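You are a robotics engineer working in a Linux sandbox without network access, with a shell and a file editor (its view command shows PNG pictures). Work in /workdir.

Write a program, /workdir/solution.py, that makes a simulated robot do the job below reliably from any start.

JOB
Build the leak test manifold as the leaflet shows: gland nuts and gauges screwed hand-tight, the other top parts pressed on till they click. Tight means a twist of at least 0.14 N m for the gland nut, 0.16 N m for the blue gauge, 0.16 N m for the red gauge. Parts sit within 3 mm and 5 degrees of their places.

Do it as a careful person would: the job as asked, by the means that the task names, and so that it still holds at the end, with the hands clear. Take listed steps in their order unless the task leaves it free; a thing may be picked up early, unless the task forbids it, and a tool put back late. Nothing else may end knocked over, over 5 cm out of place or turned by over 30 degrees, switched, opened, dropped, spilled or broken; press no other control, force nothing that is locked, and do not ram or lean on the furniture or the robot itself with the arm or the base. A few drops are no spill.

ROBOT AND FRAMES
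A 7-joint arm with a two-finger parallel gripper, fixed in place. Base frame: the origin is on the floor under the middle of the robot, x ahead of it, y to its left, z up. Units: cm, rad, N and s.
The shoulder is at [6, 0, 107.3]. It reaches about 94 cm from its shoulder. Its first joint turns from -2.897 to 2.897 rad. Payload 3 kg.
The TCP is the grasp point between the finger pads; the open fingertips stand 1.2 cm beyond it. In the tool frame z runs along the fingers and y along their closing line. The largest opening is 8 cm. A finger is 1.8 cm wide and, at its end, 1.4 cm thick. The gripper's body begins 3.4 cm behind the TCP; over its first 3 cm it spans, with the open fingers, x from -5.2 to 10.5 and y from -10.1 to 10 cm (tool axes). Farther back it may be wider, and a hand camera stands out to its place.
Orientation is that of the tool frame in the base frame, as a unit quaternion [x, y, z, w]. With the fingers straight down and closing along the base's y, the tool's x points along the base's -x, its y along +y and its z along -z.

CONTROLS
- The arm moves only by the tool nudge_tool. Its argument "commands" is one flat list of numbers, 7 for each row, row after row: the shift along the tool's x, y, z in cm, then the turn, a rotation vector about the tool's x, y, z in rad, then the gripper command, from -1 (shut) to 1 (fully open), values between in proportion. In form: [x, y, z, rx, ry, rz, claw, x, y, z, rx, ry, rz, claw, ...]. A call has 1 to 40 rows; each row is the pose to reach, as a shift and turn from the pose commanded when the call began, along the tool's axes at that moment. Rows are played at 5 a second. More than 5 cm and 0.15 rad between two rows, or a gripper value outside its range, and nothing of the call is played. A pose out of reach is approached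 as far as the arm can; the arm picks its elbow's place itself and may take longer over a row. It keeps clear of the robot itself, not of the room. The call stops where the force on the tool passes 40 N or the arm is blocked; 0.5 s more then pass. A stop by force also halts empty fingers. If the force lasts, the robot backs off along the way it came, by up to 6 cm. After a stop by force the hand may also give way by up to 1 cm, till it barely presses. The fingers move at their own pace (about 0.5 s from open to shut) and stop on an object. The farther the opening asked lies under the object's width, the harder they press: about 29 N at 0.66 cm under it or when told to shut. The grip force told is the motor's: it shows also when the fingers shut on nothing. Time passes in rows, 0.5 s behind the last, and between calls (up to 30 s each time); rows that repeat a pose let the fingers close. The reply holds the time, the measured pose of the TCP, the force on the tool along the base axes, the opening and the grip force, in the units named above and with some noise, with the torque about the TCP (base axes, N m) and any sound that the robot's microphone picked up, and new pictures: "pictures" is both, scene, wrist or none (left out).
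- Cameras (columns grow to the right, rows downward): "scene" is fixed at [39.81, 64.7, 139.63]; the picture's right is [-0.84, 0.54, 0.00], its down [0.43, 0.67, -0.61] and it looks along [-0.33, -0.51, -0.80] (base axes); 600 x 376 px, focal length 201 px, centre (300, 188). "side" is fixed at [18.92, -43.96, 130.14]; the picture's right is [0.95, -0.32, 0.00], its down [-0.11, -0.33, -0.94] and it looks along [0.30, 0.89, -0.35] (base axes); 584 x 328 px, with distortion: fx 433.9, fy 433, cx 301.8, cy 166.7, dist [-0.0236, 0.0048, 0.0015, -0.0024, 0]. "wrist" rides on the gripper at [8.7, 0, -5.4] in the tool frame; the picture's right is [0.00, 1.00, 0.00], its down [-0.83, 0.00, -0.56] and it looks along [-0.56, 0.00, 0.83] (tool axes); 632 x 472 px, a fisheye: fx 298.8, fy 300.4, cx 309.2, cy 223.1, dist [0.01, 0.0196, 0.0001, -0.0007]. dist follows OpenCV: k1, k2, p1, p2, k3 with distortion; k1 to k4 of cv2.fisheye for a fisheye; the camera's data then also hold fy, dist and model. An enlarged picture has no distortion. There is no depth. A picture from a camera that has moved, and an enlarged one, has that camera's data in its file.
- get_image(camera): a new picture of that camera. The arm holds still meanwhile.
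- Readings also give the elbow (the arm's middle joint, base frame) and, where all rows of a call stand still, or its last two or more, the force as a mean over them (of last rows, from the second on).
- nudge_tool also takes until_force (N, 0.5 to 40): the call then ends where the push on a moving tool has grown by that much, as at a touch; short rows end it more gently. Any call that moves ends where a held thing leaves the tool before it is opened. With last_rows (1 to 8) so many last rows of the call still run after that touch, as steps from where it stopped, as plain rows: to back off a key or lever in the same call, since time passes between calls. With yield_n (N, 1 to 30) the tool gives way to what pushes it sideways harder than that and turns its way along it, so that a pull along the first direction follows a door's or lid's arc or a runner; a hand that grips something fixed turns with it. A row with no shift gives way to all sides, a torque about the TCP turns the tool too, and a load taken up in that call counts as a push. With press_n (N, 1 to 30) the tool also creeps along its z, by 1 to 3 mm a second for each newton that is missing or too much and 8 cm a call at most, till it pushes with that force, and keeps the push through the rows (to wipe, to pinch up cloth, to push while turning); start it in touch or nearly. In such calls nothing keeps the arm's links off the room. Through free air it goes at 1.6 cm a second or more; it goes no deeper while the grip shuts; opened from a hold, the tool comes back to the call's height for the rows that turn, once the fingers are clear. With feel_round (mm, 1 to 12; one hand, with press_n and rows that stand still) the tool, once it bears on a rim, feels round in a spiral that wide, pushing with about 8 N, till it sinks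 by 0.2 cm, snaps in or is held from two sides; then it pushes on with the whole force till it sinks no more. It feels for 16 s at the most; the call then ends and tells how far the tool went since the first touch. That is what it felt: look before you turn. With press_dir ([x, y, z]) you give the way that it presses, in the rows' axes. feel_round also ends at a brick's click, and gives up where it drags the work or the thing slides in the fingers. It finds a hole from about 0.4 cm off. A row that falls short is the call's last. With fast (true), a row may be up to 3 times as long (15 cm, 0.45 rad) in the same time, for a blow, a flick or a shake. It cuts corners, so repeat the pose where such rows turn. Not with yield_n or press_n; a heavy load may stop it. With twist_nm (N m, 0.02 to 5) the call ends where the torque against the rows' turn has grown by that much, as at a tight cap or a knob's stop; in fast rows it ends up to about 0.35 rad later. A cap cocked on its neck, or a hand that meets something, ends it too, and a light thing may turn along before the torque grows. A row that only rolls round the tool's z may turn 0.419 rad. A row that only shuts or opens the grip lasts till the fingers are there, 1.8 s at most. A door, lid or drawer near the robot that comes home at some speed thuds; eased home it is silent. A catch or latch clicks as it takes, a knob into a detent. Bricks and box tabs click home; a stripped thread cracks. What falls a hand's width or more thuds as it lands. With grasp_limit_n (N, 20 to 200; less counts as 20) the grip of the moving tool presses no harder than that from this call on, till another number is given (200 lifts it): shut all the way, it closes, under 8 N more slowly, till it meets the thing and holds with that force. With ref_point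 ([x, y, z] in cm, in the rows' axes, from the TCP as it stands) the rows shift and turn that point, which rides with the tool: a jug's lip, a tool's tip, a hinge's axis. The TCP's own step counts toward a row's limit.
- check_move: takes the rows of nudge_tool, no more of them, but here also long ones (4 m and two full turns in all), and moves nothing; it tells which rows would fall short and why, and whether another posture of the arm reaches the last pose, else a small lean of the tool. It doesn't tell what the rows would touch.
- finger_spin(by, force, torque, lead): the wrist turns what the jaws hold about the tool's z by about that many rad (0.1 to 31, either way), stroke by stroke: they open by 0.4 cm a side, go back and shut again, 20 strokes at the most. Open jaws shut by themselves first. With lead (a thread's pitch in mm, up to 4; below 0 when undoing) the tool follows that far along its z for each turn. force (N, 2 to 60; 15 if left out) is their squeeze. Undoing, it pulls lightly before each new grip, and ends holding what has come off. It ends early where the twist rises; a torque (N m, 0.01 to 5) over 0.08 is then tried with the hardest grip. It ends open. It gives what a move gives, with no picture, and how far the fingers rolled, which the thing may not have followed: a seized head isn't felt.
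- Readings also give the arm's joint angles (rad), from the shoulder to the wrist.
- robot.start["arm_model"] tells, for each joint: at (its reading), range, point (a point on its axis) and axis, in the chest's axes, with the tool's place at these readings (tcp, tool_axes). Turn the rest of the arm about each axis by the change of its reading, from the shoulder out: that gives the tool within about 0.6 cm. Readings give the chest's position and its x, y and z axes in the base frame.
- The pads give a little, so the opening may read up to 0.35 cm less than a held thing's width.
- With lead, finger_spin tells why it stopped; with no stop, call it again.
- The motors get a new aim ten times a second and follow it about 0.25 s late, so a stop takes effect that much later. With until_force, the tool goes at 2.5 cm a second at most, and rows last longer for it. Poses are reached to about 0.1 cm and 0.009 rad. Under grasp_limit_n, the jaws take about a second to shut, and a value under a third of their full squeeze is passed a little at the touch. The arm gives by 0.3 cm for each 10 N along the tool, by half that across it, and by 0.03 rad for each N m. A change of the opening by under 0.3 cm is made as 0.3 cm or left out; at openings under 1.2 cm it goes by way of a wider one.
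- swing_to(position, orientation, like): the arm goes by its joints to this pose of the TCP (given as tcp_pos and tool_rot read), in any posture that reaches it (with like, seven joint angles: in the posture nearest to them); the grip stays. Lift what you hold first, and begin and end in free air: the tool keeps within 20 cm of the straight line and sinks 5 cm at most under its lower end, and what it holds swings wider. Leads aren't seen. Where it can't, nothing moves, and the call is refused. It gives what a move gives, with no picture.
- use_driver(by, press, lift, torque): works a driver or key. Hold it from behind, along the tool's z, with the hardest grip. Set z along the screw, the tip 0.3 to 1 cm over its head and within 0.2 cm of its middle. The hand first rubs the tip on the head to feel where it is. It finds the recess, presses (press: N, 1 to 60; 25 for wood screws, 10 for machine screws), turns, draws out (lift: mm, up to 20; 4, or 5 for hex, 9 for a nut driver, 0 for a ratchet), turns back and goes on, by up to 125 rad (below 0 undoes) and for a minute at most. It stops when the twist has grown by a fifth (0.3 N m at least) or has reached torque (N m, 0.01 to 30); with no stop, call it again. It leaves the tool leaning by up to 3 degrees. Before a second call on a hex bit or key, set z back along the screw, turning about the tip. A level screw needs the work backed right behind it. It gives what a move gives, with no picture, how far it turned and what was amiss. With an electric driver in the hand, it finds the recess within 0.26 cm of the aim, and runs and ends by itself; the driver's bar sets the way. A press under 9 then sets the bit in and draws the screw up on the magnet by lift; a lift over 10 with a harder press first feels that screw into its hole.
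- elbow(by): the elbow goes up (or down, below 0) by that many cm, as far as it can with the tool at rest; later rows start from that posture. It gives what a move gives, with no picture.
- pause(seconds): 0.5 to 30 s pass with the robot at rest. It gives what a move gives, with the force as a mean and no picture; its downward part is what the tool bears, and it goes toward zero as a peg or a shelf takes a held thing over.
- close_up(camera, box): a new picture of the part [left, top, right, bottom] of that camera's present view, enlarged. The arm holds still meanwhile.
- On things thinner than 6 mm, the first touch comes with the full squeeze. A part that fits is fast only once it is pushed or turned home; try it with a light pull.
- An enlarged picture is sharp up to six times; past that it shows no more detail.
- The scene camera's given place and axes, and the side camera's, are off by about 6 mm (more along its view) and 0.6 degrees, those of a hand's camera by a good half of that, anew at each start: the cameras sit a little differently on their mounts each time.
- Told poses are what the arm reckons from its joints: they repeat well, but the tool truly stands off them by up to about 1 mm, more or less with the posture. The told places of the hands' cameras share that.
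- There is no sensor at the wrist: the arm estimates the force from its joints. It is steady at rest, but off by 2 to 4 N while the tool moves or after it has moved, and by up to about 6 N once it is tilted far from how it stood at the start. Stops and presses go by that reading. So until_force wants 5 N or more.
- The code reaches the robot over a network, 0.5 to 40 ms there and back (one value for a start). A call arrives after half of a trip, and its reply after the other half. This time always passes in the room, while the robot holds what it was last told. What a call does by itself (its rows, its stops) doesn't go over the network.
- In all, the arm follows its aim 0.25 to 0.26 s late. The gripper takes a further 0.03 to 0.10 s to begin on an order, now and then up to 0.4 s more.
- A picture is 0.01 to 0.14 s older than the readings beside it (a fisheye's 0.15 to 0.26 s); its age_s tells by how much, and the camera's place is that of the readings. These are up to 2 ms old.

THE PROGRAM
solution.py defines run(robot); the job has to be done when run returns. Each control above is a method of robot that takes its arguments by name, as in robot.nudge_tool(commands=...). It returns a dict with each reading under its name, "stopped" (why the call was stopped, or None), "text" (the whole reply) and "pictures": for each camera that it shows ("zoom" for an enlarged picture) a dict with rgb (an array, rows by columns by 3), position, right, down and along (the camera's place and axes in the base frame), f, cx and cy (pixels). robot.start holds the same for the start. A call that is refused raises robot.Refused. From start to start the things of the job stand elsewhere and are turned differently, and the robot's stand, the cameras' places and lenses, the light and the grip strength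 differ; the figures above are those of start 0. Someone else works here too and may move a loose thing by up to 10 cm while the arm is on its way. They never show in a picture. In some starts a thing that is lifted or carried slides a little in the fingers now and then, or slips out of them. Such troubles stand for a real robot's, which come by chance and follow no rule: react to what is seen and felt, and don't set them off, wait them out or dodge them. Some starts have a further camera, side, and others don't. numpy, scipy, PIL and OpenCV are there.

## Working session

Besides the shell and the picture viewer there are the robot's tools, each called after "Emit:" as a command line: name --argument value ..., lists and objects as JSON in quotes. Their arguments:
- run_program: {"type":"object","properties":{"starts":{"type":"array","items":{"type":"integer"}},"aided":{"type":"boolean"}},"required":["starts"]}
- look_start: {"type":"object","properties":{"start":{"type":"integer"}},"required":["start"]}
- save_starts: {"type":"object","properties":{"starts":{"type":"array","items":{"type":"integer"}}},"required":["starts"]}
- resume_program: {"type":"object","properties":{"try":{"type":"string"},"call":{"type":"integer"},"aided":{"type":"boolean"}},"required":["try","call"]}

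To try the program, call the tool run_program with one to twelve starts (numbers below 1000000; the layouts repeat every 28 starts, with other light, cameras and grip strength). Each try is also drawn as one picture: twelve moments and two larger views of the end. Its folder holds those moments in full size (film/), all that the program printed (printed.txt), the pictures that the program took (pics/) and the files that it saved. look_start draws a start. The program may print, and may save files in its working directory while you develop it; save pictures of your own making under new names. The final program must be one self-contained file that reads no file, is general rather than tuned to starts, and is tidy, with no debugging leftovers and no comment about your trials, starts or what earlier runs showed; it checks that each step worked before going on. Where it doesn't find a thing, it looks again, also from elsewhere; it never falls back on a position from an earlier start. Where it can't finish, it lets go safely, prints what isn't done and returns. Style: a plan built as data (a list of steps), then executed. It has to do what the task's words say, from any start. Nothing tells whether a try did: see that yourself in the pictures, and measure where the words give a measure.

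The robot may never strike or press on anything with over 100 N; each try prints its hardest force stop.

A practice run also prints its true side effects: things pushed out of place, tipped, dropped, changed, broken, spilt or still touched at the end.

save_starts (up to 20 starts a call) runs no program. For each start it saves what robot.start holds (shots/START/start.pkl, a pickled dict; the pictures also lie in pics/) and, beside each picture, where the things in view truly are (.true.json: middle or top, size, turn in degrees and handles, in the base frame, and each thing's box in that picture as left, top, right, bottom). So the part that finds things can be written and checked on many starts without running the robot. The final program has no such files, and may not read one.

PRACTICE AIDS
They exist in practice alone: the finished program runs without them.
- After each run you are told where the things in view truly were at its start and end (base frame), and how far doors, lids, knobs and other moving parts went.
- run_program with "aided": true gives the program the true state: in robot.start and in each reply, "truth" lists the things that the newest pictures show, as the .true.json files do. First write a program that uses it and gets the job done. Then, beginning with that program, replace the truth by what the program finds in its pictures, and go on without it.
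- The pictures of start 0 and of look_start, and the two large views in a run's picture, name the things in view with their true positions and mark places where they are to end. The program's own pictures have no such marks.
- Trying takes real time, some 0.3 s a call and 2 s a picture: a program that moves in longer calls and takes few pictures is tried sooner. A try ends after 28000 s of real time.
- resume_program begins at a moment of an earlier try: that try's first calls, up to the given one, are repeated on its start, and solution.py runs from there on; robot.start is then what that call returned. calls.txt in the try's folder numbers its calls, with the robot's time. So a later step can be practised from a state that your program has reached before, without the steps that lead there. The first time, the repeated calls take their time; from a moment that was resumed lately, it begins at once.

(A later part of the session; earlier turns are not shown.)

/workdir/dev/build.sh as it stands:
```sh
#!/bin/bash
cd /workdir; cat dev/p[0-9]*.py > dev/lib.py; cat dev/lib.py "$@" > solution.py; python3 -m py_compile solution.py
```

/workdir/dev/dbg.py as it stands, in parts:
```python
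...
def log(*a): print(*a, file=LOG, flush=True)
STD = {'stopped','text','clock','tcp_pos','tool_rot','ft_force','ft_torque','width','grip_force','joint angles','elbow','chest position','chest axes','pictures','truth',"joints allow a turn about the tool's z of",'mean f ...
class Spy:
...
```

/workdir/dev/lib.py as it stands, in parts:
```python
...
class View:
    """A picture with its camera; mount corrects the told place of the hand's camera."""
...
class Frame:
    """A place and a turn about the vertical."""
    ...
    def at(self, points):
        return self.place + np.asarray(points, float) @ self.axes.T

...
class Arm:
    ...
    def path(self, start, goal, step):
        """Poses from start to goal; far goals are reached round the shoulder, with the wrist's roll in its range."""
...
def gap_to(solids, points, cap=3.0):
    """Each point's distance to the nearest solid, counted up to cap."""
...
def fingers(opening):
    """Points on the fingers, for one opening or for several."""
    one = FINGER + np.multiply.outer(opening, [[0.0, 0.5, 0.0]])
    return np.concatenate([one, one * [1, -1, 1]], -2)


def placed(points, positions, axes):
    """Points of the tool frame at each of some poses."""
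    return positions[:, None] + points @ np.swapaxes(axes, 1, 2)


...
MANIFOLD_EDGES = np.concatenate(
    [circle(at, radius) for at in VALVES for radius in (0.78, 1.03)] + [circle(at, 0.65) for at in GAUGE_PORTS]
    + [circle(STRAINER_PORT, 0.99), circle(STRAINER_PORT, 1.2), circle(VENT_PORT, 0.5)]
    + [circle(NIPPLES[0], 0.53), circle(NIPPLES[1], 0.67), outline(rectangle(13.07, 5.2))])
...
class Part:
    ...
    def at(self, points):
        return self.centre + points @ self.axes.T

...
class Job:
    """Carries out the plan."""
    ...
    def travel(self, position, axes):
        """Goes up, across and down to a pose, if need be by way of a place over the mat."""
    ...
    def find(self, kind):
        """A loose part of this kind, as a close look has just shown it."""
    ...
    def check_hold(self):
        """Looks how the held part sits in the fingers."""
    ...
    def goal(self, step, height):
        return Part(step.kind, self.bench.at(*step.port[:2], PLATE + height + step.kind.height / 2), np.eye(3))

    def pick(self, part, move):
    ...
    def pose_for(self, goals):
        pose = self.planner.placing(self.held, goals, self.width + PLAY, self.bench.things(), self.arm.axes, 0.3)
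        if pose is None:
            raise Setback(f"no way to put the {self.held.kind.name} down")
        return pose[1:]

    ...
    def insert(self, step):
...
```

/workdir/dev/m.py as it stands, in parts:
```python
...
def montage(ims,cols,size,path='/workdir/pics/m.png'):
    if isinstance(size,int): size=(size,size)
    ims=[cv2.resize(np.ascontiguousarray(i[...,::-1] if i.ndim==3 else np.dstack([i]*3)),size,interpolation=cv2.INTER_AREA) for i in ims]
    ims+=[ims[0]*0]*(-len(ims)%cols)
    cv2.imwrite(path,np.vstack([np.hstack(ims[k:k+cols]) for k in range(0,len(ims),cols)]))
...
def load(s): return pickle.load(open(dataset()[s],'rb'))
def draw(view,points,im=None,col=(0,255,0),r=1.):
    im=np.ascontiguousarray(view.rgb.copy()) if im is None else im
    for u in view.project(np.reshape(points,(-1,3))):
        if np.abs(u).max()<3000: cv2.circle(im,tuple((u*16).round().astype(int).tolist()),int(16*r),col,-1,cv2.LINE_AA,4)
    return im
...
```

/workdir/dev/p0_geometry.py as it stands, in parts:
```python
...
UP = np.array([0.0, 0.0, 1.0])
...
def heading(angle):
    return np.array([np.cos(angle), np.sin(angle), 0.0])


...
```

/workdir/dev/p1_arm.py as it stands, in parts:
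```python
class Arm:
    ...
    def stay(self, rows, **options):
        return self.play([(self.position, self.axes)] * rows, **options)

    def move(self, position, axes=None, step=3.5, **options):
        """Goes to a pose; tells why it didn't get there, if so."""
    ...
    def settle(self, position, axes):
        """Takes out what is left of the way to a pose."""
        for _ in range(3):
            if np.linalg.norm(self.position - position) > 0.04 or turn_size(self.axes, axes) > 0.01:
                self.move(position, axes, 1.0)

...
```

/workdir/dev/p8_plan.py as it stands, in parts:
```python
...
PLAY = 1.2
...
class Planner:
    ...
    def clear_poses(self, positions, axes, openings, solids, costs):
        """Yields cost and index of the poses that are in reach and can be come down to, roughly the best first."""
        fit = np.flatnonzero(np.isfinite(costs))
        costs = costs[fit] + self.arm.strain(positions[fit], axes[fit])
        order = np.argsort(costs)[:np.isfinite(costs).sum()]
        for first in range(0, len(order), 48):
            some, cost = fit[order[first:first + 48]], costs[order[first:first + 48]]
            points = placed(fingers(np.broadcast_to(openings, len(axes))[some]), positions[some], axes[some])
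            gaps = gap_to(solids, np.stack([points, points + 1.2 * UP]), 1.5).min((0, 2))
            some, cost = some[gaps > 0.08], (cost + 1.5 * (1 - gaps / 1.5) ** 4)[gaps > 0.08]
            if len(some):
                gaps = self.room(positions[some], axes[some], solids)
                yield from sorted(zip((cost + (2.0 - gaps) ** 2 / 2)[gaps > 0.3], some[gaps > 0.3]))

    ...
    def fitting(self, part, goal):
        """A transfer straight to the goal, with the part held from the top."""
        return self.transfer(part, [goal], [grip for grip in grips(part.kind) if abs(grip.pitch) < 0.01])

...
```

```bash
cd /workdir && head -60 runs/022_start1/log.txt | cut -c1-250; echo; grep -n "==" runs/022_start0/log.txt; sed -n '/== 11/,$p' runs/022_start0/log.txt | cut -c1-230 | head -150
```

```text
bearings [-0.39  0.27 -0.14 -0.    0.   -0.01] [51.3  32.76 88.6 ] 5.499 19 [] shoulder [ -8.91 -55.18  18.72]
== 0 valve seat call 20 clock 24.6 real 39
  inspect valve seat [-16.  -8.] z84.80 tilt 2 q0.80 moved 0.1 err [ 0.08 -0.   -0.  ] tilt 0
  pick pitch 0 lean 0 cost 1.0 w 1.40 held [0.   0.   0.75] 
     #25 nudge until_f=10.0 [34.32, 38.4, 85.59] F [1.2, 1.2, -0.7] w 2.58  
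     #27 nudge grasp_l=40 [34.27, 38.37, 85.54] F [1.0, 1.3, -0.6] w 1.26  
  hold [-0.02  0.    0.74] tilt 0 seen [0.02 0.06 0.74] q0.00 true [0.07 0.05 0.74] tilt 0
  insert
  hold [-0.02  0.    0.74] tilt 0 seen [0.09 0.05 0.74] q0.00 true [0.01 0.02 0.78] tilt 0
     #33 nudge until_f=10.0 [42.9, 37.17, 91.09] F [0.9, 1.4, 0.3] w 1.26  
     #37 nudge until_f=7.0 [42.91, 37.17, 90.68] F [0.2, 0.8, 0.5] w 1.26 row 6: TOUCH 
     #38 nudge press_n=8 feel_ro=3.5 [42.91, 37.4, 90.71] F [0.7, 1.6, 0.6] w 1.23 row 3: it sank and bears again, or is held from two sides {'the tool went ': [-0.01, 0.22, 0.02]}
     #39 nudge until_f=7.0 [42.91, 37.39, 90.69] F [-0.2, 1.0, 1.1] w 1.23 row 3: TOUCH 
     #40 nudge press_n=8 feel_ro=3.5 [42.94, 37.01, 90.68] F [1.4, 1.9, 0.4] w 1.23 row 3: it sank and bears again, or is held from two sides {'the tool went ': [0.03, -0.37, 0.01]}
     #41 nudge until_f=7.0 [42.94, 37.02, 90.68] F [0.3, 1.1, 2.8] w 1.23 row 4: TOUCH 
     #42 nudge press_n=8 feel_ro=3.5 [43.11, 37.07, 90.7] F [0.8, 5.1, 8.1] w 1.23  {'the tool went ': [0.16, 0.06, 0.01]}
     #43 nudge until_f=7.0 [43.08, 37.06, 90.7] F [-0.8, 1.6, 1.3] w 1.23 row 4: TOUCH 
     #44 nudge press_n=8 feel_ro=3.5 [42.82, 37.0, 90.72] F [0.5, 2.1, 1.6] w 1.23 row 3: it sank and bears again, or is held from two sides {'the tool went ': [-0.28, -0.09, 0.02]}
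  !! the valve seat doesn't go in
  recover
  set_down
  hold [-0.02  0.    0.74] tilt 0 seen [-0.03  0.04  0.74] q0.00 true [-0.01  0.02  0.7 ] tilt 1
     #49 nudge until_f=10.0 [23.59, 37.29, 86.11] F [-0.1, 1.3, 0.7] w 1.23  
     #52 nudge until_f=7.0 [23.57, 37.2, 85.49] F [0.6, 1.7, 0.1] w 1.23 row 6: TOUCH 
  inspect valve seat [-22.8 -16.4] z84.80 tilt 2 q0.80 moved 0.1 err [ 0.05  0.02 -0.  ] tilt 0
  pick pitch 0 lean 0 cost 0.9 w 1.40 held [0.   0.   0.75] 
     #58 nudge until_f=10.0 [23.56, 37.26, 85.54] F [0.2, 1.2, -0.9] w 2.44  
     #59 nudge grasp_l=40 [23.56, 37.25, 85.54] F [0.5, 1.1, -1.0] w 1.29  
  hold [0.   0.   0.74] tilt 0 seen [-0.04  0.06  0.74] q0.00 true [-0.02  0.06  0.74] tilt 0
  insert
  hold [0.   0.   0.74] tilt 0 seen [-0.04  0.06  0.74] q0.00 true [-0.04  0.04  0.75] tilt 0
     #65 nudge until_f=10.0 [42.86, 37.18, 91.13] F [1.1, 2.5, 0.1] w 1.29  
     #69 nudge until_f=7.0 [42.99, 37.13, 90.67] F [0.6, 1.5, -0.1] w 1.29 row 6: TOUCH 
     #70 nudge press_n=8 feel_ro=3.5 [42.79, 36.99, 90.7] F [-0.3, 1.6, 0.6] w 1.29 row 3: it sank and bears again, or is held from two sides {'the tool went ': [-0.21, -0.15, 0.03]}
     #71 nudge until_f=7.0 [42.82, 37.01, 90.67] F [-0.4, 1.5, 1.1] w 1.29 row 4: TOUCH 
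     #72 nudge press_n=8 feel_ro=3.5 [42.72, 37.27, 90.69] F [3.1, -0.9, 8.6] w 1.29  {'the tool went ': [-0.11, 0.23, 0.0]}
     #73 nudge until_f=7.0 [42.72, 37.25, 90.68] F [-0.1, 0.9, 2.5] w 1.29 row 4: TOUCH 
     #74 nudge press_n=8 feel_ro=3.5 [42.52, 37.52, 90.67] F [-2.9, 0.3, 8.7] w 1.29  {'the tool went ': [-0.18, 0.25, 0.0]}
     #75 nudge until_f=7.0 [42.6, 37.52, 90.7] F [-0.2, 1.6, 1.2] w 1.29 row 3: TOUCH 
     #76 nudge press_n=8 feel_ro=3.5 [42.92, 37.62, 90.68] F [-1.4, 5.3, 7.1] w 1.29  {'the tool went ': [0.25, 0.11, 0.0]}
  !! the valve seat doesn't go in
  recover
  set_down
  hold [0.   0.   0.74] tilt 0 seen [-0.05  0.05  0.74] q0.00 true [ 0.04 -0.01  0.63] tilt 0
     #81 nudge until_f=10.0 [23.62, 37.27, 86.16] F [1.1, 1.7, -0.1] w 1.29  
     #82 nudge until_f=7.0 [23.65, 37.25, 85.47] F [1.1, 2.4, 1.2] w 1.29  
  inspect valve seat [-22.7 -16.4] z84.80 tilt 2 q0.82 moved 0.1 err [ 0.04 -0.1  -0.  ] tilt 0
  pick pitch 0 lean 0 cost 0.9 w 1.40 held [0.   0.   0.75] 
     #88 nudge until_f=10.0 [23.66, 37.23, 85.59] F [-1.2, 1.5, -0.6] w 2.49  
     #92 nudge grasp_l=40 [23.67, 37.26, 85.58] F [-0.8, 0.7, -0.2] w 1.29  
  hold [0.02 0.   0.78] tilt 0 seen [0.08 0.04 0.78] q0.00 true [0.08 0.02 0.78] tilt 0
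  insert
  hold [0.02 0.   0.78] tilt 0 seen [0.1  0.03 0.78] q0.00 true [0.03 0.06 0.76] tilt 0
     #98 nudge until_f=10.0 [42.94, 37.19, 91.19] F [1.7, 1.7, -0.7] w 1.29  
     #102 nudge until_f=7.0 [42.94, 37.22, 90.68] F [1.2, 1.7, 0.0] w 1.29 row 7: TOUCH 
     #103 nudge press_n=8 feel_ro=3.5 [42.89, 37.07, 90.71] F [1.8, 1.4, 0.7] w 1.29 row 3: it sank and bears again, or is held from two sides {'the tool went ': [-0.05, -0.13, 0.04]}
     #104 nudge until_f=7.0 [42.91, 37.1, 90.69] F [1.7, 1.7, 1.5] w 1.29 row 4: TOUCH 
     #105 nudge press_n=8 feel_ro=3.5 [43.07, 37.23, 90.66] F [0.2, 1.6, 2.0] w 1.29 row 3: it sank and bears again, or is held from two sides {'the tool went ': [0.16, 0.14, 0.0]}
     #106 nudge until_f=7.0 [43.07, 37.22, 90.66] F [0.3, 2.1, 0.8] w 1.29 row 4: TOUCH 
     #107 nudge press_n=8 feel_ro=3.5 [42.92, 37.08, 90.72] F [-0.6, 2.7, 0.3] w 1.29 row 3: it sank and bears again, or is held from two sides {'the tool went ': [-0.16, -0.17, 0.01]}

2:== 0 valve seat call 21 clock 30.9 real 43
12:== 1 valve seat call 40 clock 75.7 real 70
22:== 2 valve seat call 56 clock 94.2 real 86
120:== 3 valve spindle call 205 clock 332.7 real 278
130:== 4 valve spindle call 226 clock 358.5 real 298
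140:== 5 valve spindle call 247 clock 383.6 real 315
150:== 6 gland nut call 266 clock 406.7 real 331
162:== 7 gland nut call 287 clock 510.2 real 408
177:== 8 gland nut call 315 clock 648.2 real 514
190:== 9 gauze strainer call 334 clock 746.8 real 588
200:== 10 safety vent call 356 clock 771.1 real 607
231:== 11 sight ring call 421 clock 865.1 real 669
244:== 12 blue gauge call 447 clock 897.5 real 691
259:== 13 red gauge call 474 clock 1016.2 real 764
272:== 14 blue coupler call 496 clock 1154.4 real 843
305:== 15 red coupler call 561 clock 1255.9 real 907
384:== 16 blue handwheel call 629 clock 1355.3 real 981
418:== 17 yellow handwheel call 660 clock 1395.1 real 1014
475:== 18 red handwheel call 712 clock 1462.4 real 1065
== 11 sight ring call 421 clock 865.1 real 669
  inspect sight ring [-25.5 -12.2] z84.90 tilt 0 q0.66 moved 0.1 err [-0.27  0.02 -0.  ] tilt 0
  pick pitch 0 lean 0 cost 0.7 w 3.24 held [0.   0.   0.85] 
     #425 nudge until_f=10.0 [47.05, 62.51, 85.7] F [-1.3, -1.0, 0.6] w 4.45  
     #429 nudge grasp_l=40 [47.03, 62.5, 85.83] F [-0.4, -1.3, -1.2] w 3.24  
  hold [-0.14  0.    0.93] tilt 1 seen [-0.14  0.03  0.93] q0.00 true [-0.29  0.04  0.93] tilt 1
  insert
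  hold [-0.28  0.    0.93] tilt 0 seen [-0.28  0.01  0.93] q0.00 true [-0.3  -0.01  0.88] tilt 2
     #436 nudge until_f=10.0 [61.89, 37.17, 91.12] F [0.7, -1.2, 0.2] w 3.24  
     #437 nudge until_f=7.0 [61.98, 37.13, 90.39] F [1.0, -1.2, 2.3] w 3.24 row 8: TOUCH 
  press
     #443 nudge until_f=7.0 [62.17, 37.05, 91.23] F [1.1, -1.3, 1.8] w 0.0 row 8: TOUCH 
     #444 nudge press_n=30 [62.16, 37.05, 91.13] F [-10.8, -8.0, 30.2] w 0.0  {'heard': 'snap'}
== 12 blue gauge call 447 clock 897.5 real 691
  inspect blue gauge [ 22.3 -19.4] z86.39 tilt 0 q0.80 moved 0.2 err [ 0.   -0.03 -0.01] tilt 0
  pick pitch 0 lean 0 cost 0.0 w 5.20 held [0.   0.   0.87] 
     #451 nudge until_f=10.0 [40.02, 14.62, 87.29] F [-0.7, -0.4, 0.2] w 6.36  
     #453 nudge grasp_l=40 [39.99, 14.64, 87.26] F [-0.8, -1.3, 0.9] w 5.15  
  hold [0.04 0.   0.87] tilt 0 seen [ 0.04 -0.02  0.86] q0.00 true [0.05 0.04 0.86] tilt 0
  insert
  hold [-0.04  0.    0.87] tilt 0 seen [-0.04 -0.04  0.85] q0.00 true [0.05 0.02 0.81] tilt 0
     #460 nudge until_f=10.0 [62.18, 42.91, 92.07] F [0.1, -2.2, 0.9] w 5.15  
     #464 nudge until_f=7.0 [62.13, 42.93, 91.6] F [0.2, -2.2, 1.4] w 5.15 row 7: TOUCH 
     #465 nudge press_n=8 feel_ro=3.5 [62.22, 42.79, 91.15] F [-0.8, 0.1, 1.7] w 5.15 row 3: it sank and bears again, or is held from two sides {'the tool went ': [0.12, -0.12, -0.47]}
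     #466 nudge until_f=7.0 [62.22, 42.79, 91.15] F [-1.0, 0.0, 1.9] w 5.15 row 5: TOUCH 
  screw
     #471 finge by=25 lead=1.5 torque=0.25 [62.23, 42.79, 92.38] F [-0.4, -0.7, -0.2] w 6.51  {'fingers rolled': 15.882, 'strokes': 6}
     #472 finge by=25 lead=1.5 torque=0.25 [62.26, 42.78, 92.38] F [-0.1, -1.0, 0.8] w 6.51 the twist at the wrist rose to the torque asked for {'fingers rolled': 2.356, 'strokes': 3}
== 13 red gauge call 474 clock 1016.2 real 764
  inspect red gauge [29.9  0.3] z86.38 tilt 0 q0.73 moved 0.1 err [-0.05 -0.02 -0.02] tilt 0
  pick pitch 0 lean 0 cost 0.2 w 5.20 held [0.   0.   1.77] 
     #478 nudge until_f=10.0 [59.75, 7.18, 88.13] F [0.1, -1.6, 0.4] w 6.51  
     #479 nudge grasp_l=40 [59.73, 7.19, 88.15] F [-0.7, 0.0, 2.1] w 5.11  
  hold [-0.02  0.    1.77] tilt 0 seen [-0.02 -0.03  1.77] q0.00 true [-0.01  0.07  1.75] tilt 0
  insert
  hold [0.01 0.   1.77] tilt 0 seen [0.01 0.   1.78] q0.00 true [-0.03  0.03  1.75] tilt 0
     #486 nudge until_f=10.0 [62.22, 31.28, 92.93] F [-0.9, -1.2, -0.5] w 5.11  
     #490 nudge until_f=7.0 [62.26, 31.18, 92.09] F [1.6, -1.6, 1.7] w 5.15 row 7: TOUCH 
  screw
     #493 finge by=25 lead=1.5 torque=0.25 [62.23, 31.19, 92.41] F [0.4, 0.0, 1.0] w 6.51  {'fingers rolled': 15.882, 'strokes': 6}
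     #494 finge by=25 lead=1.5 torque=0.25 [62.31, 31.21, 92.08] F [-1.0, -1.5, 1.1] w 6.51 the twist at the wrist rose to the torque asked for {'fingers rolled': 2.74, 'strokes': 8}
== 14 blue coupler call 496 clock 1154.4 real 843
     #498 elbow by=10 [61.54, 52.23, 93.67] F [0.1, -2.1, -0.4] w 6.51  {'out of reach, ': 'row 1'}
  inspect blue coupler [-21.5   6. ] z85.41 tilt 89 q0.61 moved 0.1 err [-0.11  0.03  0.01] tilt 90
  pick pitch 90 lean 30 cost 6.1 w 4.60 held [-0.4   0.    0.25] rough
     #503 nudge until_f=10.0 [65.47, 58.64, 85.77] F [-0.7, -2.7, 0.1] w 5.81  
     #507 nudge grasp_l=40 [65.39, 58.67, 85.78] F [-1.6, -1.9, 0.5] w 4.6  
  hold [-0.3   0.    0.24] tilt 89 seen [-0.3  -0.05  0.24] q0.00 true [-0.23 -0.09  0.3 ] tilt 91
  set_down
  hold [-0.33  0.    0.24] tilt 90 seen [-0.33 -0.02  0.24] q0.00 true [-0.38 -0.04  0.24] tilt 92
     #514 nudge until_f=10.0 [50.12, 61.99, 86.21] F [0.3, -0.8, 0.4] w 4.6  
     #515 nudge until_f=7.0 [50.15, 61.99, 85.69] F [0.3, -3.1, 3.0] w 4.6  
  inspect blue coupler [-25.1  -9.3] z85.40 tilt 88 q0.71 moved 0.2 err [-0.09  0.    0.  ] tilt 90
  pick pitch 59 lean 28 cost 2.2 w 2.40 held [-0.75  0.    1.15] 
     #521 nudge until_f=10.0 [49.9, 60.86, 86.01] F [0.3, -2.3, 0.4] w 3.59  
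     #525 nudge grasp_l=40 [49.88, 60.83, 86.1] F [0.8, -1.7, -0.6] w 2.3  
  hold [-0.7   0.    1.22] tilt 89 seen [-0.7   0.02  1.22] q0.00 true [-0.78 -0.02  1.23] tilt 90
  set_down
  hold [-0.67  0.    1.22] tilt 0 seen [-0.67 -0.04  1.22] q0.00 true [-0.55 -0.12  1.13] tilt 1
     #530 nudge until_f=10.0 [49.1, 62.19, 88.32] F [-3.9, -1.2, -0.5] w 2.3  
     #531 nudge until_f=7.0 [49.11, 62.17, 87.58] F [-3.7, -1.3, -0.3] w 2.3  
  inspect blue coupler [-25.2  -9.5] z86.49 tilt 0 q0.65 moved 0.2 err [-0.05  0.06 -0.01] tilt 0
  pick pitch 0 lean 0 cost 0.1 w 2.40 held [0.   0.   1.05] 
     #538 nudge until_f=10.0 [49.71, 62.12, 87.54] F [0.4, -0.8, 0.4] w 3.47  
     #542 nudge grasp_l=40 [49.87, 62.11, 87.48] F [-0.4, -1.8, -0.2] w 2.34  
  hold [0.13 0.   0.99] tilt 1 seen [ 0.13 -0.05  0.99] q0.00 true [0.01 0.09 0.98] tilt 1
  insert
  hold [0.09 0.   0.99] tilt 0 seen [ 0.09 -0.05  0.98] q0.00 true [ 0.01 -0.06  0.96] tilt 2
     #548 nudge until_f=10.0 [62.17, 48.31, 93.72] F [0.0, -0.3, 0.2] w 2.34  
     #551 nudge until_f=7.0 [62.25, 48.29, 92.0] F [0.1, -1.2, 1.9] w 2.3 row 16: TOUCH 
  press
     #558 nudge until_f=7.0 [62.08, 48.31, 94.42] F [1.1, -1.6, 0.6] w 0.0 row 11: TOUCH 
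     #559 nudge press_n=30 [62.13, 48.37, 94.27] F [-0.9, -2.0, 1.4] w 0.0 row 4: the force on the tool passed its limit at 40 N (the readings are from after the stop) {'heard': 'snap', 'stops so far': '1, the hardest at 40 N'}
     #560 nudge [62.22, 48.32, 99.32] F [0.2, -1.7, 0.5] w 0.0  {'stops so far': '1, the hardest at 40 N'}
== 15 red coupler call 561 clock 1255.9 real 907
     #562 nudge [69.51, 41.13, 95.36] F [-0.3, -0.5, -0.8] w 0.0  {'stops so far': '1, the hardest at 40 N'}
  inspect red coupler [-5.   8.2] z85.54 tilt 87 q0.65 moved 0.2 err [-0.12 -0.13 -0.06] tilt 90
  !! no way to take the red coupler
  recover
     #564 nudge [69.55, 41.16, 99.41] F [0.1, -0.4, -0.7] w 0.0  {'stops so far': '1, the hardest at 40 N'}
     #565 nudge [69.72, 41.1, 95.39] F [-0.4, -1.1, -1.0] w 0.0  {'stops so far': '1, the hardest at 40 N'}
  inspect red coupler [-5.   8.2] z85.54 tilt 88 q0.64 moved 0.0 err [-0.14 -0.13 -0.06] tilt 90
  !! no way to take the red coupler
  recover
     #567 nudge [69.8, 41.05, 99.39] F [0.1, -1.3, -0.6] w 0.0  {'stops so far': '1, the hardest at 40 N'}
     #568 nudge [69.74, 41.16, 95.38] F [-0.6, -2.4, 0.0] w 0.0  {'stops so far': '1, the hardest at 40 N'}
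  inspect red coupler [-5.1  8.3] z85.54 tilt 89 q0.65 moved 0.1 err [-0.12 -0.08 -0.06] tilt 90
  pick pitch 97 lean 12 cost 7.6 w 2.70 held [0.34 0.   0.7 ] rough
     #570 nudge [67.98, 41.96, 90.91] F [1.1, -0.8, 1.7] w 5.73  {'stops so far': '1, the hardest at 40 N'}
     #571 nudge until_f=10.0 [67.96, 41.92, 86.18] F [1.0, -1.2, 1.1] w 5.73  {'stops so far': '1, the hardest at 40 N'}
     #572 nudge grasp_l=40 [68.01, 41.88, 86.21] F [0.6, -0.4, 2.1] w 2.61  {'stops so far': '1, the hardest at 40 N'}
  hold [0.32 0.   0.74] tilt 85 seen [ 0.32 -0.01  0.74] q0.00 true [-0.19  0.08  0.48] tilt 81
     #574 nudge [68.0, 41.89, 88.08] F [0.6, 0.3, -0.6] w 2.61  {'stops so far': '1, the hardest at 40 N'}
  set_down
     #575 nudge [67.93, 41.9, 98.25] F [0.2, -0.2, -0.2] w 2.61  {'stops so far': '1, the hardest at 40 N'}
     #576 nudge [44.11, 57.32, 97.95] F [-0.2, -1.4, -1.2] w 2.61  {'stops so far': '1, the hardest at 40 N'}
     #577 nudge [44.13, 57.25, 88.18] F [0.9, -1.0, 0.5] w 2.61  {'stops so far': '1, the hardest at 40 N'}
  hold [0.23 0.   0.74] tilt 90 seen [ 0.23 -0.03  0.74] q0.00 true [-0.15 -0.01  0.46] tilt 85
     #579 nudge until_f=10.0 [44.02, 57.17, 86.87] F [-0.6, -0.5, -0.2] w 2.61  {'stops so far': '1, the hardest at 40 N'}
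     #580 nudge [44.02, 57.17, 86.86] F [-0.7, -0.8, 0.6] w 2.61  {'stops so far': '1, the hardest at 40 N'}
     #581 nudge [43.94, 57.24, 86.82] F [0.5, 0.1, 1.3] w 2.61  {'stops so far': '1, the hardest at 40 N'}
     #582 nudge [44.09, 57.24, 86.9] F [-0.9, -0.5, 0.5] w 2.61  {'stops so far': '1, the hardest at 40 N'}
     #583 nudge until_f=7.0 [44.06, 57.2, 86.2] F [-1.3, -1.2, 3.7] w 2.61  {'stops so far': '1, the hardest at 40 N'}
     #584 nudge [44.01, 57.2, 86.09] F [0.3, -0.7, 0.5] w 3.82  {'stops so far': '1, the hardest at 40 N'}
     #585 nudge [44.06, 57.16, 90.8] F [-0.1, -1.4, -0.7] w 3.82  {'stops so far': '1, the hardest at 40 N'}
     #586 nudge [44.68, 57.89, 95.3] F [-0.3, -0.5, -1.4] w 3.82  {'stops so far': '1, the hardest at 40 N'}
  inspect red coupler [-20.6 -15.6] z85.54 tilt 87 q0.72 moved 0.6 err [-0.02 -0.03  0.04] tilt 90
  pick pitch 59 lean 27 cost 2.3 w 2.70 held [-0.85  0.    0.97] 
     #588 nudge [42.85, 56.64, 90.72] F [-0.7, -0.9, -0.2] w 3.82  {'stops so far': '1, the hardest at 40 N'}
     #589 nudge until_f=10.0 [42.81, 56.74, 85.98] F [-1.2, -1.6, -0.2] w 3.82  {'stops so far': '1, the hardest at 40 N'}
     #590 nudge [42.91, 56.65, 85.98] F [-1.0, -2.1, 0.1] w 3.82  {'stops so far': '1, the hardest at 40 N'}
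     #591 nudge [42.8, 56.71, 85.98] F [-1.0, -0.5, -0.5] w 3.82  {'stops so far': '1, the hardest at 40 N'}
     #592 nudge [42.8, 56.72, 85.98] F [-0.4, -2.2, -0.4] w 3.82  {'stops so far': '1, the hardest at 40 N'}
     #593 nudge grasp_l=40 [42.86, 56.79, 86.04] F [-0.2, -2.6, -1.3] w 2.61  {'stops so far': '1, the hardest at 40 N'}
  hold [-0.7   0.    0.97] tilt 88 seen [-0.7  -0.01  0.97] q0.00 true [-0.89  0.03  0.97] tilt 90
     #595 nudge [42.79, 56.76, 87.97] F [-0.1, -2.0, -1.1] w 2.61  {'stops so far': '1, the hardest at 40 N'}
  set_down
     #596 nudge [42.82, 56.77, 89.52] F [-0.6, -1.5, -2.1] w 2.61  {'stops so far': '1, the hardest at 40 N'}
     #597 nudge [43.41, 58.21, 89.64] F [-3.5, -1.0, -0.8] w 2.61  {'stops so far': '1, the hardest at 40 N'}
  hold [-0.76  0.    0.97] tilt 0 seen [-0.76  0.07  0.96] q0.00 true [-0.72 -0.06  1.03] tilt 2
     #599 nudge until_f=10.0 [43.38, 58.22, 88.2] F [-3.7, -1.2, -0.1] w 2.61  {'stops so far': '1, the hardest at 40 N'}
     #600 nudge [43.4, 58.19, 88.28] F [-3.9, -0.2, -0.4] w 2.61  {'stops so far': '1, the hardest at 40 N'}
     #601 nudge until_f=7.0 [43.39, 58.17, 87.64] F [-4.3, -2.1, 4.3] w 2.61  {'stops so far': '1, the hardest at 40 N'}
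     #602 nudge [43.39, 58.17, 87.64] F [-3.7, -1.1, -0.6] w 3.78  {'stops so far': '1, the hardest at 40 N'}
     #603 nudge [43.37, 58.24, 92.16] F [-4.2, -0.7, -1.0] w 3.78  {'stops so far': '1, the hardest at 40 N'}
     #604 nudge [42.94, 58.83, 96.37] F [-0.2, -0.5, 0.7] w 3.78  {'stops so far': '1, the hardest at 40 N'}
  inspect red coupler [-21.1 -15.5] z86.51 tilt 0 q0.63 moved 0.1 err [-0.02 -0.07  0.01] tilt 0
  pick pitch 0 lean 0 cost 0.1 w 2.70 held [0.   0.   1.05] 
     #606 nudge [43.77, 58.0, 92.26] F [0.8, -1.6, 1.2] w 3.78  {'stops so far': '1, the hardest at 40 N'}
     #607 nudge [43.77, 58.02, 92.12] F [1.0, -1.3, 0.3] w 3.78  {'stops so far': '1, the hardest at 40 N'}
     #608 nudge until_f=10.0 [43.75, 58.04, 87.61] F [0.2, -1.0, 0.7] w 3.78  {'stops so far': '1, the hardest at 40 N'}
     #609 nudge [43.75, 58.03, 87.6] F [0.3, -1.0, 0.7] w 3.78  {'stops so far': '1, the hardest at 40 N'}
     #610 nudge [43.78, 58.01, 87.57] F [-0.2, 0.1, 0.3] w 3.78  {'stops so far': '1, the hardest at 40 N'}
     #611 nudge grasp_l=40 [43.78, 58.02, 87.58] F [0.4, 0.0, -0.4] w 2.61  {'stops so far': '1, the hardest at 40 N'}
  hold [0.1  0.   1.07] tilt 0 seen [ 0.1  -0.04  1.08] q0.00 true [0.02 0.08 1.08] tilt 0
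     #613 nudge [43.75, 57.98, 89.46] F [0.5, -0.1, -1.1] w 2.61  {'stops so far': '1, the hardest at 40 N'}
  insert
     #614 nudge [43.87, 58.01, 97.58] F [0.7, -2.4, -1.7] w 2.61  {'stops so far': '1, the hardest at 40 N'}
     #615 nudge [62.23, 25.68, 97.36] F [1.0, -0.9, -0.3] w 2.61  {'stops so far': '1, the hardest at 40 N'}
     #616 nudge [62.34, 25.64, 94.96] F [-0.7, 0.7, -1.1] w 2.61  {'stops so far': '1, the hardest at 40 N'}
     #617 elbow by=10 [62.34, 25.61, 94.95] F [-0.8, -0.8, 0.9] w 2.61  {'out of reach, ': 'row 1', 'stops so far': '1, the hardest at 40 N'}
  hold [0.03 0.   1.07] tilt 0 seen [ 0.03 -0.01  1.07] q0.00 true [-0.04  0.05  1.05] tilt 0
     #619 nudge until_f=10.0 [62.2, 25.76, 93.91] F [-0.9, -1.9, -0.4] w 2.61  {'stops so far': '1, the hardest at 40 N'}
     #620 nudge [62.21, 25.72, 93.86] F [0.2, -0.9, 0.5] w 2.61  {'stops so far': '1, the hardest at 40 N'}
     #621 nudge until_f=7.0 [62.27, 25.72, 92.09] F [-0.1, -1.4, 1.5] w 2.61 row 14: TOUCH {'stops so far': '1, the hardest at 40 N'}
     #622 nudge [62.27, 25.72, 92.09] F [0.0, -1.3, 1.4] w 3.82  {'stops so far': '1, the hardest at 40 N'}
  press
     #623 nudge [62.2, 25.73, 95.37] F [0.8, -1.8, 0.7] w 3.82  {'stops so far': '1, the hardest at 40 N'}
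     #624 nudge [62.2, 25.73, 95.37] F [0.7, -1.1, -0.6] w 0.0  {'stops so far': '1, the hardest at 40 N'}
     #625 nudge until_f=7.0 [62.23, 25.73, 94.44] F [-0.1, -0.7, 1.3] w 0.0 row 10: TOUCH {'stops so far': '1, the hardest at 40 N'}
```

View /workdir/runs/022_start0/film.png

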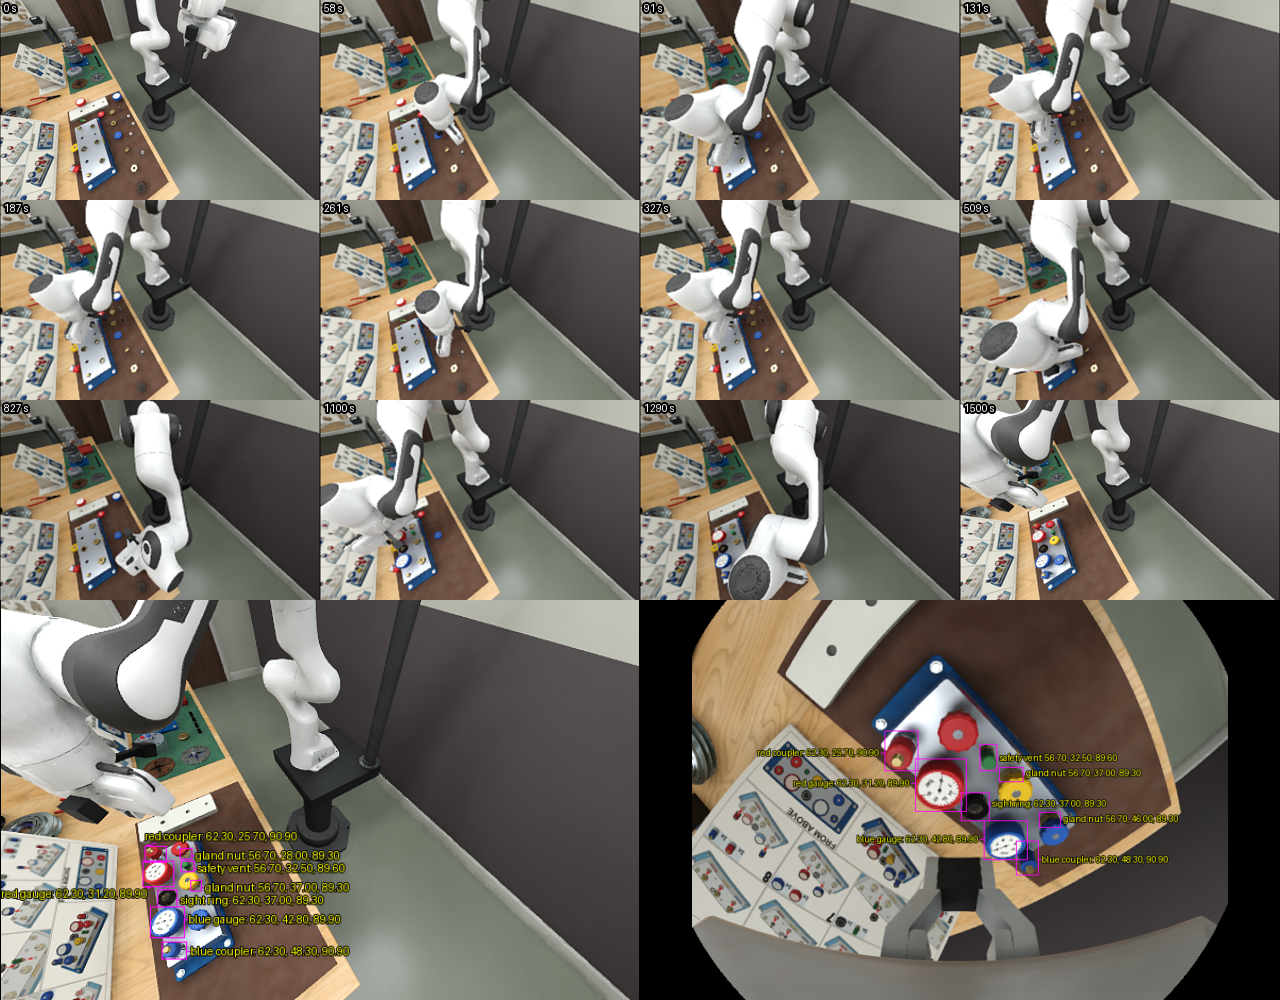

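```bash
cd /workdir && sed -i "s/'mean force'}/'mean force','stops so far'}/" dev/dbg.py; sed -n '/== 16/,$p' runs/022_start0/log.txt | grep -E "until|press|inspect|hold|==|pick|!!|heard" | sed "s/'stops so far': '1, the hardest at 40 N'//" | cut -c1-200; sed -n '/== 2 /,/== 3 /p' runs/022_start0/log.txt | grep -E "feel|hold|until_f=7" | cut -c1-90,130-190 | tail -32
cat > /tmp/a.py <<'E'
import sys; sys.path.insert(0,'/workdir/dev')
from lib import *
from m import *
d=pickle.load(open('/workdir/runs/022_start1/shots.pkl','rb'))
F=Frame(*d['manifold']); ims=[]
for s in d['shots']:
    if 'insert' in s['by']:
        v=View(dict(s['pic'],rgb=cv2.imdecode(s['pic']['rgb'],1)),s['mount'])
        ims.append(draw(v,F.at(MANIFOLD_EDGES[:,0]),r=1.5))
montage(ims[:3],3,500)
E
rm -f pics/m.png; python3 /tmp/a.py
```

```text
== 16 blue handwheel call 629 clock 1355.3 real 981
  inspect blue handwheel [ -0.7 -11.6] z85.21 tilt 0 q0.68 moved 0.1 
  pick pitch 0 lean 0 cost 0.3 w 3.50 held [0.  0.  0.5] 
     #633 nudge until_f=10.0 [47.78, 37.61, 85.74] F [-0.9, -0.8, 1.2] w 4.72  {}
  hold [-0.13  0.    0.41] tilt 0 seen [-0.13 -0.    0.38] q0.00 None
  hold [-0.22  0.    0.41] tilt 0 seen [-0.22 -0.01  0.41] q0.00 None
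     #643 nudge until_f=10.0 [56.33, 45.92, 93.18] F [0.0, -1.7, 1.3] w 3.43  {}
     #647 nudge until_f=7.0 [56.43, 46.09, 92.66] F [-1.3, -0.1, 1.0] w 3.43 row 8: TOUCH {}
     #648 nudge press_n=8 feel_ro=3.5 [56.52, 46.01, 91.54] F [-2.1, -1.4, 2.7] w 3.43 row 3: it sank and bears again, or is held from two sides {'the tool went ': [0.05, -0.05, -1.06], }
     #649 nudge until_f=7.0 [56.55, 46.02, 91.53] F [-2.4, -1.8, 6.4] w 3.43  {}
  press
     #656 nudge until_f=7.0 [56.52, 45.98, 93.23] F [-0.6, -0.2, 1.8] w 0.0 row 9: TOUCH {}
     #657 nudge press_n=30 [56.52, 45.92, 93.1] F [-10.0, -10.2, 29.7] w 0.0  {'heard': 'snap', }
== 17 yellow handwheel call 660 clock 1395.1 real 1014
  inspect yellow handwheel [4.6 7.6] z85.21 tilt 2 q0.65 moved 0.1 
  pick pitch 14 lean 14 cost 1.5 w 3.50 held [-0.1   0.    0.64] 
     #665 nudge until_f=10.0 [67.03, 32.49, 85.93] F [1.4, -1.8, 2.5] w 4.72  {}
  hold [-0.08  0.    0.71] tilt 0 seen [-0.08 -0.04  0.71] q0.00 None
  hold [-0.23  0.    0.71] tilt 0 seen [-0.23  0.02  0.71] q0.00 None
     #676 nudge until_f=10.0 [42.8, 32.91, 86.57] F [0.7, -1.6, 0.0] w 3.43  {}
     #679 nudge until_f=7.0 [42.8, 32.94, 85.95] F [-0.4, -0.5, 1.3] w 3.43 row 7: TOUCH {}
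  inspect yellow handwheel [  4.  -16.6] z85.21 tilt 1 q0.66 moved 0.0 
  pick pitch 0 lean 0 cost 0.3 w 3.50 held [0.  0.  0.5] 
     #685 nudge until_f=10.0 [42.82, 32.93, 85.74] F [-1.8, -0.7, -1.3] w 4.6  {}
  hold [-0.13  0.    0.48] tilt 0 seen [-0.13 -0.04  0.48] q0.00 None
  hold [-0.19  0.    0.48] tilt 0 seen [-0.19 -0.03  0.48] q0.00 None
     #695 nudge until_f=10.0 [56.44, 37.15, 93.32] F [-0.6, -0.1, 0.5] w 3.39  {}
     #699 nudge until_f=7.0 [56.45, 37.24, 92.79] F [0.8, -1.5, 2.2] w 3.39 row 8: TOUCH {}
     #700 nudge press_n=8 feel_ro=3.5 [56.61, 37.05, 91.59] F [0.8, -0.1, 1.1] w 3.39 row 3: it sank and bears again, or is held from two sides {'the tool went ': [0.13, -0.14, -1.16], }
     #701 nudge until_f=7.0 [56.64, 37.06, 91.58] F [-0.3, -1.0, 6.0] w 3.39  {}
  press
     #708 nudge until_f=7.0 [56.57, 37.02, 93.24] F [0.1, -1.5, 1.7] w 0.0 row 9: TOUCH {}
     #709 nudge press_n=30 [56.54, 36.99, 93.14] F [-8.7, -6.7, 29.7] w 0.0  {'heard': 'snap', }
== 18 red handwheel call 712 clock 1462.4 real 1065
  inspect red handwheel [16.4 -7.6] z85.22 tilt 1 q0.61 moved 0.1 
  pick pitch 0 lean 0 cost 0.3 w 3.50 held [0.   0.   0.65] 
     #716 nudge until_f=10.0 [51.82, 20.67, 85.81] F [-0.6, -0.4, 0.3] w 4.72  {}
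  hold [-0.29  0.    0.65] tilt 0 seen [-0.29  0.02  0.64] q0.00 None
  hold [-0.32  0.    0.65] tilt 0 seen [-0.32 -0.02  0.64] q0.00 None
     #724 nudge until_f=10.0 [56.34, 27.71, 93.5] F [-0.5, -1.8, -0.2] w 3.35  {}
     #728 nudge until_f=7.0 [56.5, 27.82, 91.76] F [-2.2, -0.2, 4.9] w 3.35  {}
  press
     #735 nudge until_f=7.0 [56.65, 28.01, 93.26] F [0.4, -0.4, 1.0] w 0.0 row 10: TOUCH {}
     #736 nudge press_n=30 [56.67, 28.03, 93.12] F [-5.8, -3.7, 30.5] w 0.0  {'heard': 'snap', }
     #109 nudge press_n=8 feel_ro=3.5 [56.58, 28.0, 90.54] F [0.0, -1.1, -0.4] w 1.29 row from two sides {'the tool went ': [-0.03, -0.1, 0.01]}
     #110 nudge until_f=7.0 [56.57, 28.0, 90.53] F [-1.0, -0.7, 5.0] w 1.29  
     #111 nudge press_n=8 feel_ro=3.5 [56.53, 28.04, 90.54] F [0.5, 0.6, 0.7] w 1.29 row 3rom two sides {'the tool went ': [-0.04, 0.03, 0.01]}
  hold [-0.06  0.    0.73] tilt 0 seen [-0.01 -0.04  0.73] q0.00 true [-0.02  0.06  0.71] 
     #117 nudge until_f=7.0 [42.76, 42.0, 85.53] F [0.4, 0.0, 2.4] w 1.29  
  hold [-0.    0.    0.74] tilt 0 seen [-0.02 -0.01  0.74] q0.00 true [0.01 0.07 0.74] til
  hold [-0.    0.    0.74] tilt 0 seen [-0.02  0.02  0.74] q0.00 true [-0.02  0.07  0.75] 
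     #134 nudge until_f=7.0 [56.58, 28.05, 90.53] F [-1.3, -0.6, 2.7] w 1.29 row 6: TOUCH 
     #135 nudge press_n=8 feel_ro=3.5 [56.59, 27.94, 90.54] F [0.0, 0.9, 0.1] w 1.29 row 3rom two sides {'the tool went ': [-0.01, -0.09, 0.01]}
     #136 nudge until_f=7.0 [56.59, 27.96, 90.53] F [0.1, -0.8, 0.8] w 1.29 row 3: TOUCH 
     #137 nudge press_n=8 feel_ro=3.5 [56.61, 28.07, 90.56] F [-1.3, -0.2, 1.1] w 1.29 row from two sides {'the tool went ': [0.02, 0.08, 0.02]}
     #138 nudge until_f=7.0 [56.61, 28.06, 90.54] F [-0.6, -0.6, 0.4] w 1.29 row 3: TOUCH 
     #139 nudge press_n=8 feel_ro=3.5 [56.58, 27.95, 90.53] F [0.6, -0.3, -1.4] w 1.29 row from two sides {'the tool went ': [-0.04, -0.09, 0.01]}
     #140 nudge until_f=7.0 [56.59, 27.96, 90.52] F [-2.5, -1.2, 1.4] w 1.29 row 3: TOUCH 
     #141 nudge press_n=8 feel_ro=3.5 [56.55, 28.05, 90.56] F [0.7, -0.7, 1.7] w 1.29 row from two sides {'the tool went ': [-0.05, 0.07, 0.03]}
  hold [-0.    0.    0.74] tilt 0 seen [-0.02 -0.02  0.74] q0.00 true [-0.05  0.05  0.69] 
     #148 nudge until_f=7.0 [42.76, 42.03, 85.5] F [-0.8, -1.4, 5.2] w 1.29  
  hold [-0.04  0.    0.71] tilt 1 seen [-0.06  0.    0.71] q0.00 true [-0.09  0.04  0.71] 
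  hold [-0.04  0.    0.71] tilt 0 seen [-0.02 -0.02  0.71] q0.00 true [-0.13  0.08  0.67] 
     #168 nudge until_f=7.0 [56.55, 28.1, 90.52] F [0.4, -0.6, 0.9] w 1.29 row 7: TOUCH 
     #169 nudge press_n=8 feel_ro=3.5 [56.53, 27.99, 90.53] F [0.6, -1.6, 1.2] w 1.29 row from two sides {'the tool went ': [-0.03, -0.08, 0.01]}
     #170 nudge until_f=7.0 [56.55, 27.99, 90.53] F [-0.1, -0.2, 0.9] w 1.29 row 3: TOUCH 
     #171 nudge press_n=8 feel_ro=3.5 [56.62, 28.06, 90.52] F [-1.1, -1.5, 2.9] w 1.29 row from two sides {'the tool went ': [0.08, 0.05, 0.0]}
     #172 nudge until_f=7.0 [56.63, 28.05, 90.52] F [-2.1, -1.5, 8.5] w 1.29  
     #173 nudge press_n=8 feel_ro=3.5 [56.58, 27.95, 90.5] F [0.1, 0.0, 1.4] w 1.29 row 3:om two sides {'the tool went ': [-0.05, -0.09, 0.01]}
     #174 nudge until_f=7.0 [56.58, 27.97, 90.49] F [-1.9, -0.9, 5.0] w 1.29  
     #175 nudge press_n=8 feel_ro=3.5 [56.56, 28.11, 90.52] F [1.5, -1.0, 0.7] w 1.29 row from two sides {'the tool went ': [-0.03, 0.12, 0.01]}
  hold [-0.04  0.    0.71] tilt 0 seen [-0.1  -0.02  0.71] q0.00 true [-0.1   0.09  0.61] 
     #184 nudge until_f=7.0 [42.81, 42.05, 85.49] F [-0.8, -1.2, 2.8] w 1.29  
  hold [-0.04  0.    0.8 ] tilt 0 seen [-0.02  0.    0.8 ] q0.00 true [-0.05  0.08  0.8 ] 
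  hold [-0.04  0.    0.8 ] tilt 0 seen [-0.02 -0.01  0.8 ] q0.00 true [-0.1   0.03  0.74] 
     #202 nudge until_f=7.0 [56.56, 28.02, 90.53] F [-1.1, -2.2, 2.3] w 1.29 row 7: TOUCH 
```

View /workdir/pics/m.png

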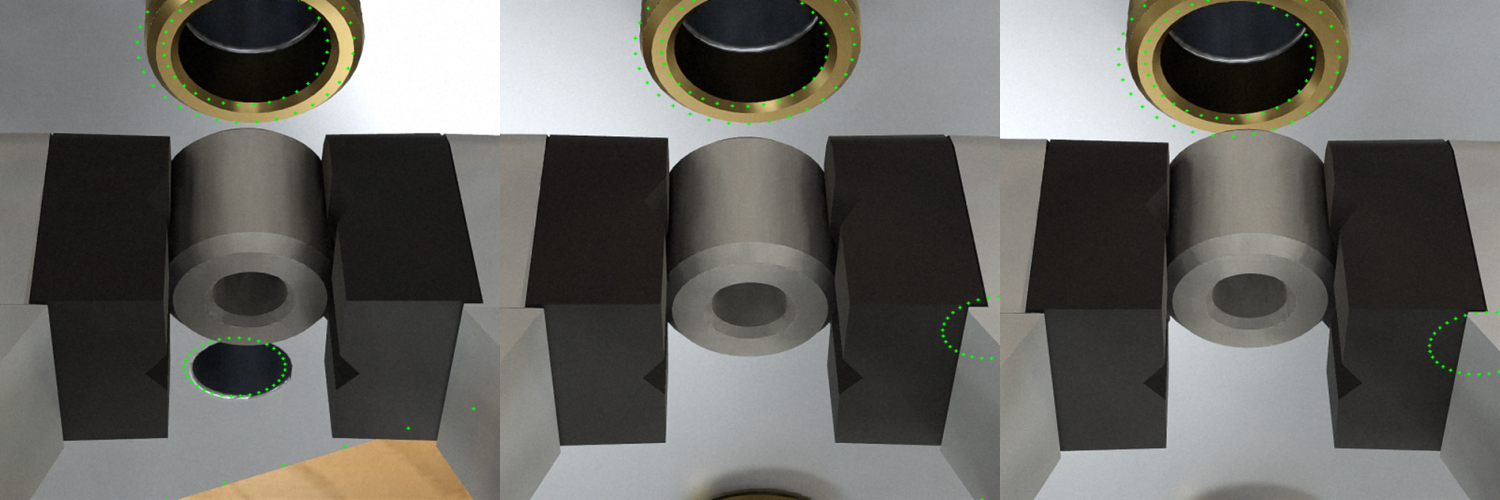

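```bash
cd /workdir
python3 - <<'E'
def sub(path, old, new, count=1):
    s = open(path).read(); assert old in s, (path, old); open(path, 'w').write(s.replace(old, new, count))
sub('dev/p8_plan.py', '''            points = placed(fingers(np.broadcast_to(openings, len(axes))[some]), positions[some], axes[some])
            gaps = gap_to(solids, np.stack([points, points + 1.2 * UP]), 1.5).min((0, 2))
''', '''            wide, shut = (placed(fingers(np.broadcast_to(openings, len(axes))[some] - less), positions[some], axes[some])
                          for less in (0.0, PLAY))
            gaps = gap_to(solids, np.stack([shut, wide, wide + 1.2 * UP]), 1.5).min((0, 2))
''')
E
cat > dev/e1.py <<'E'
RESUME = ('022_start1', 0, 1)
def carry_out(j, step):
    arm = j.arm
    part = j.find(step.kind); move = j.planner.fitting(part, j.goal(step, step.entry)); j.pick(part, move)
    position, axes = j.pose_for([j.goal(step, step.entry)])
    j.travel(position + 1.9 * UP, axes); j.check_hold()
    log('aim', position, axes)
    rng = np.random.default_rng(0)
    def attempt(off, **feel):
        p = position + off
        arm.move(np.r_[arm.position[:2], p[2] + .8], axes, 1.0); arm.move(p + .7 * UP, axes, 1.0); arm.settle(p + .7 * UP, axes)
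        arm.move(np.r_[arm.position[:2], p[2] - .05], axes, .15, until_force=7)
        at = arm.position - position
        if at[2] < .2: log('RES direct', at); return
        if not feel: log('RES rim', at); return
        t = arm.state['clock']; arm.stay(3, **feel)
        log('RES', feel, at, '->', arm.position - position, 'IN' if arm.position[2] < position[2] + .2 else 'no', round(arm.state['clock'] - t, 1), (arm.state['stopped'] or '')[17:60])
    for x in (-.12, -.04, .04, .12):
        for y in (-.12, -.04, .04, .12): attempt(np.array([x, y, 0]))
    j.check_hold()
    for feel in (dict(press_n=8, feel_round=3.5), dict(press_n=8, feel_round=2), dict(press_n=5, feel_round=3)):
        for k in range(8): attempt(heading(k * 2.4) * (.12 + .02 * k), **feel)
        j.check_hold()
Job.carry_out = carry_out
E
dev/build.sh dev/dbg.py dev/e1.py
```

```text
(no output)
```

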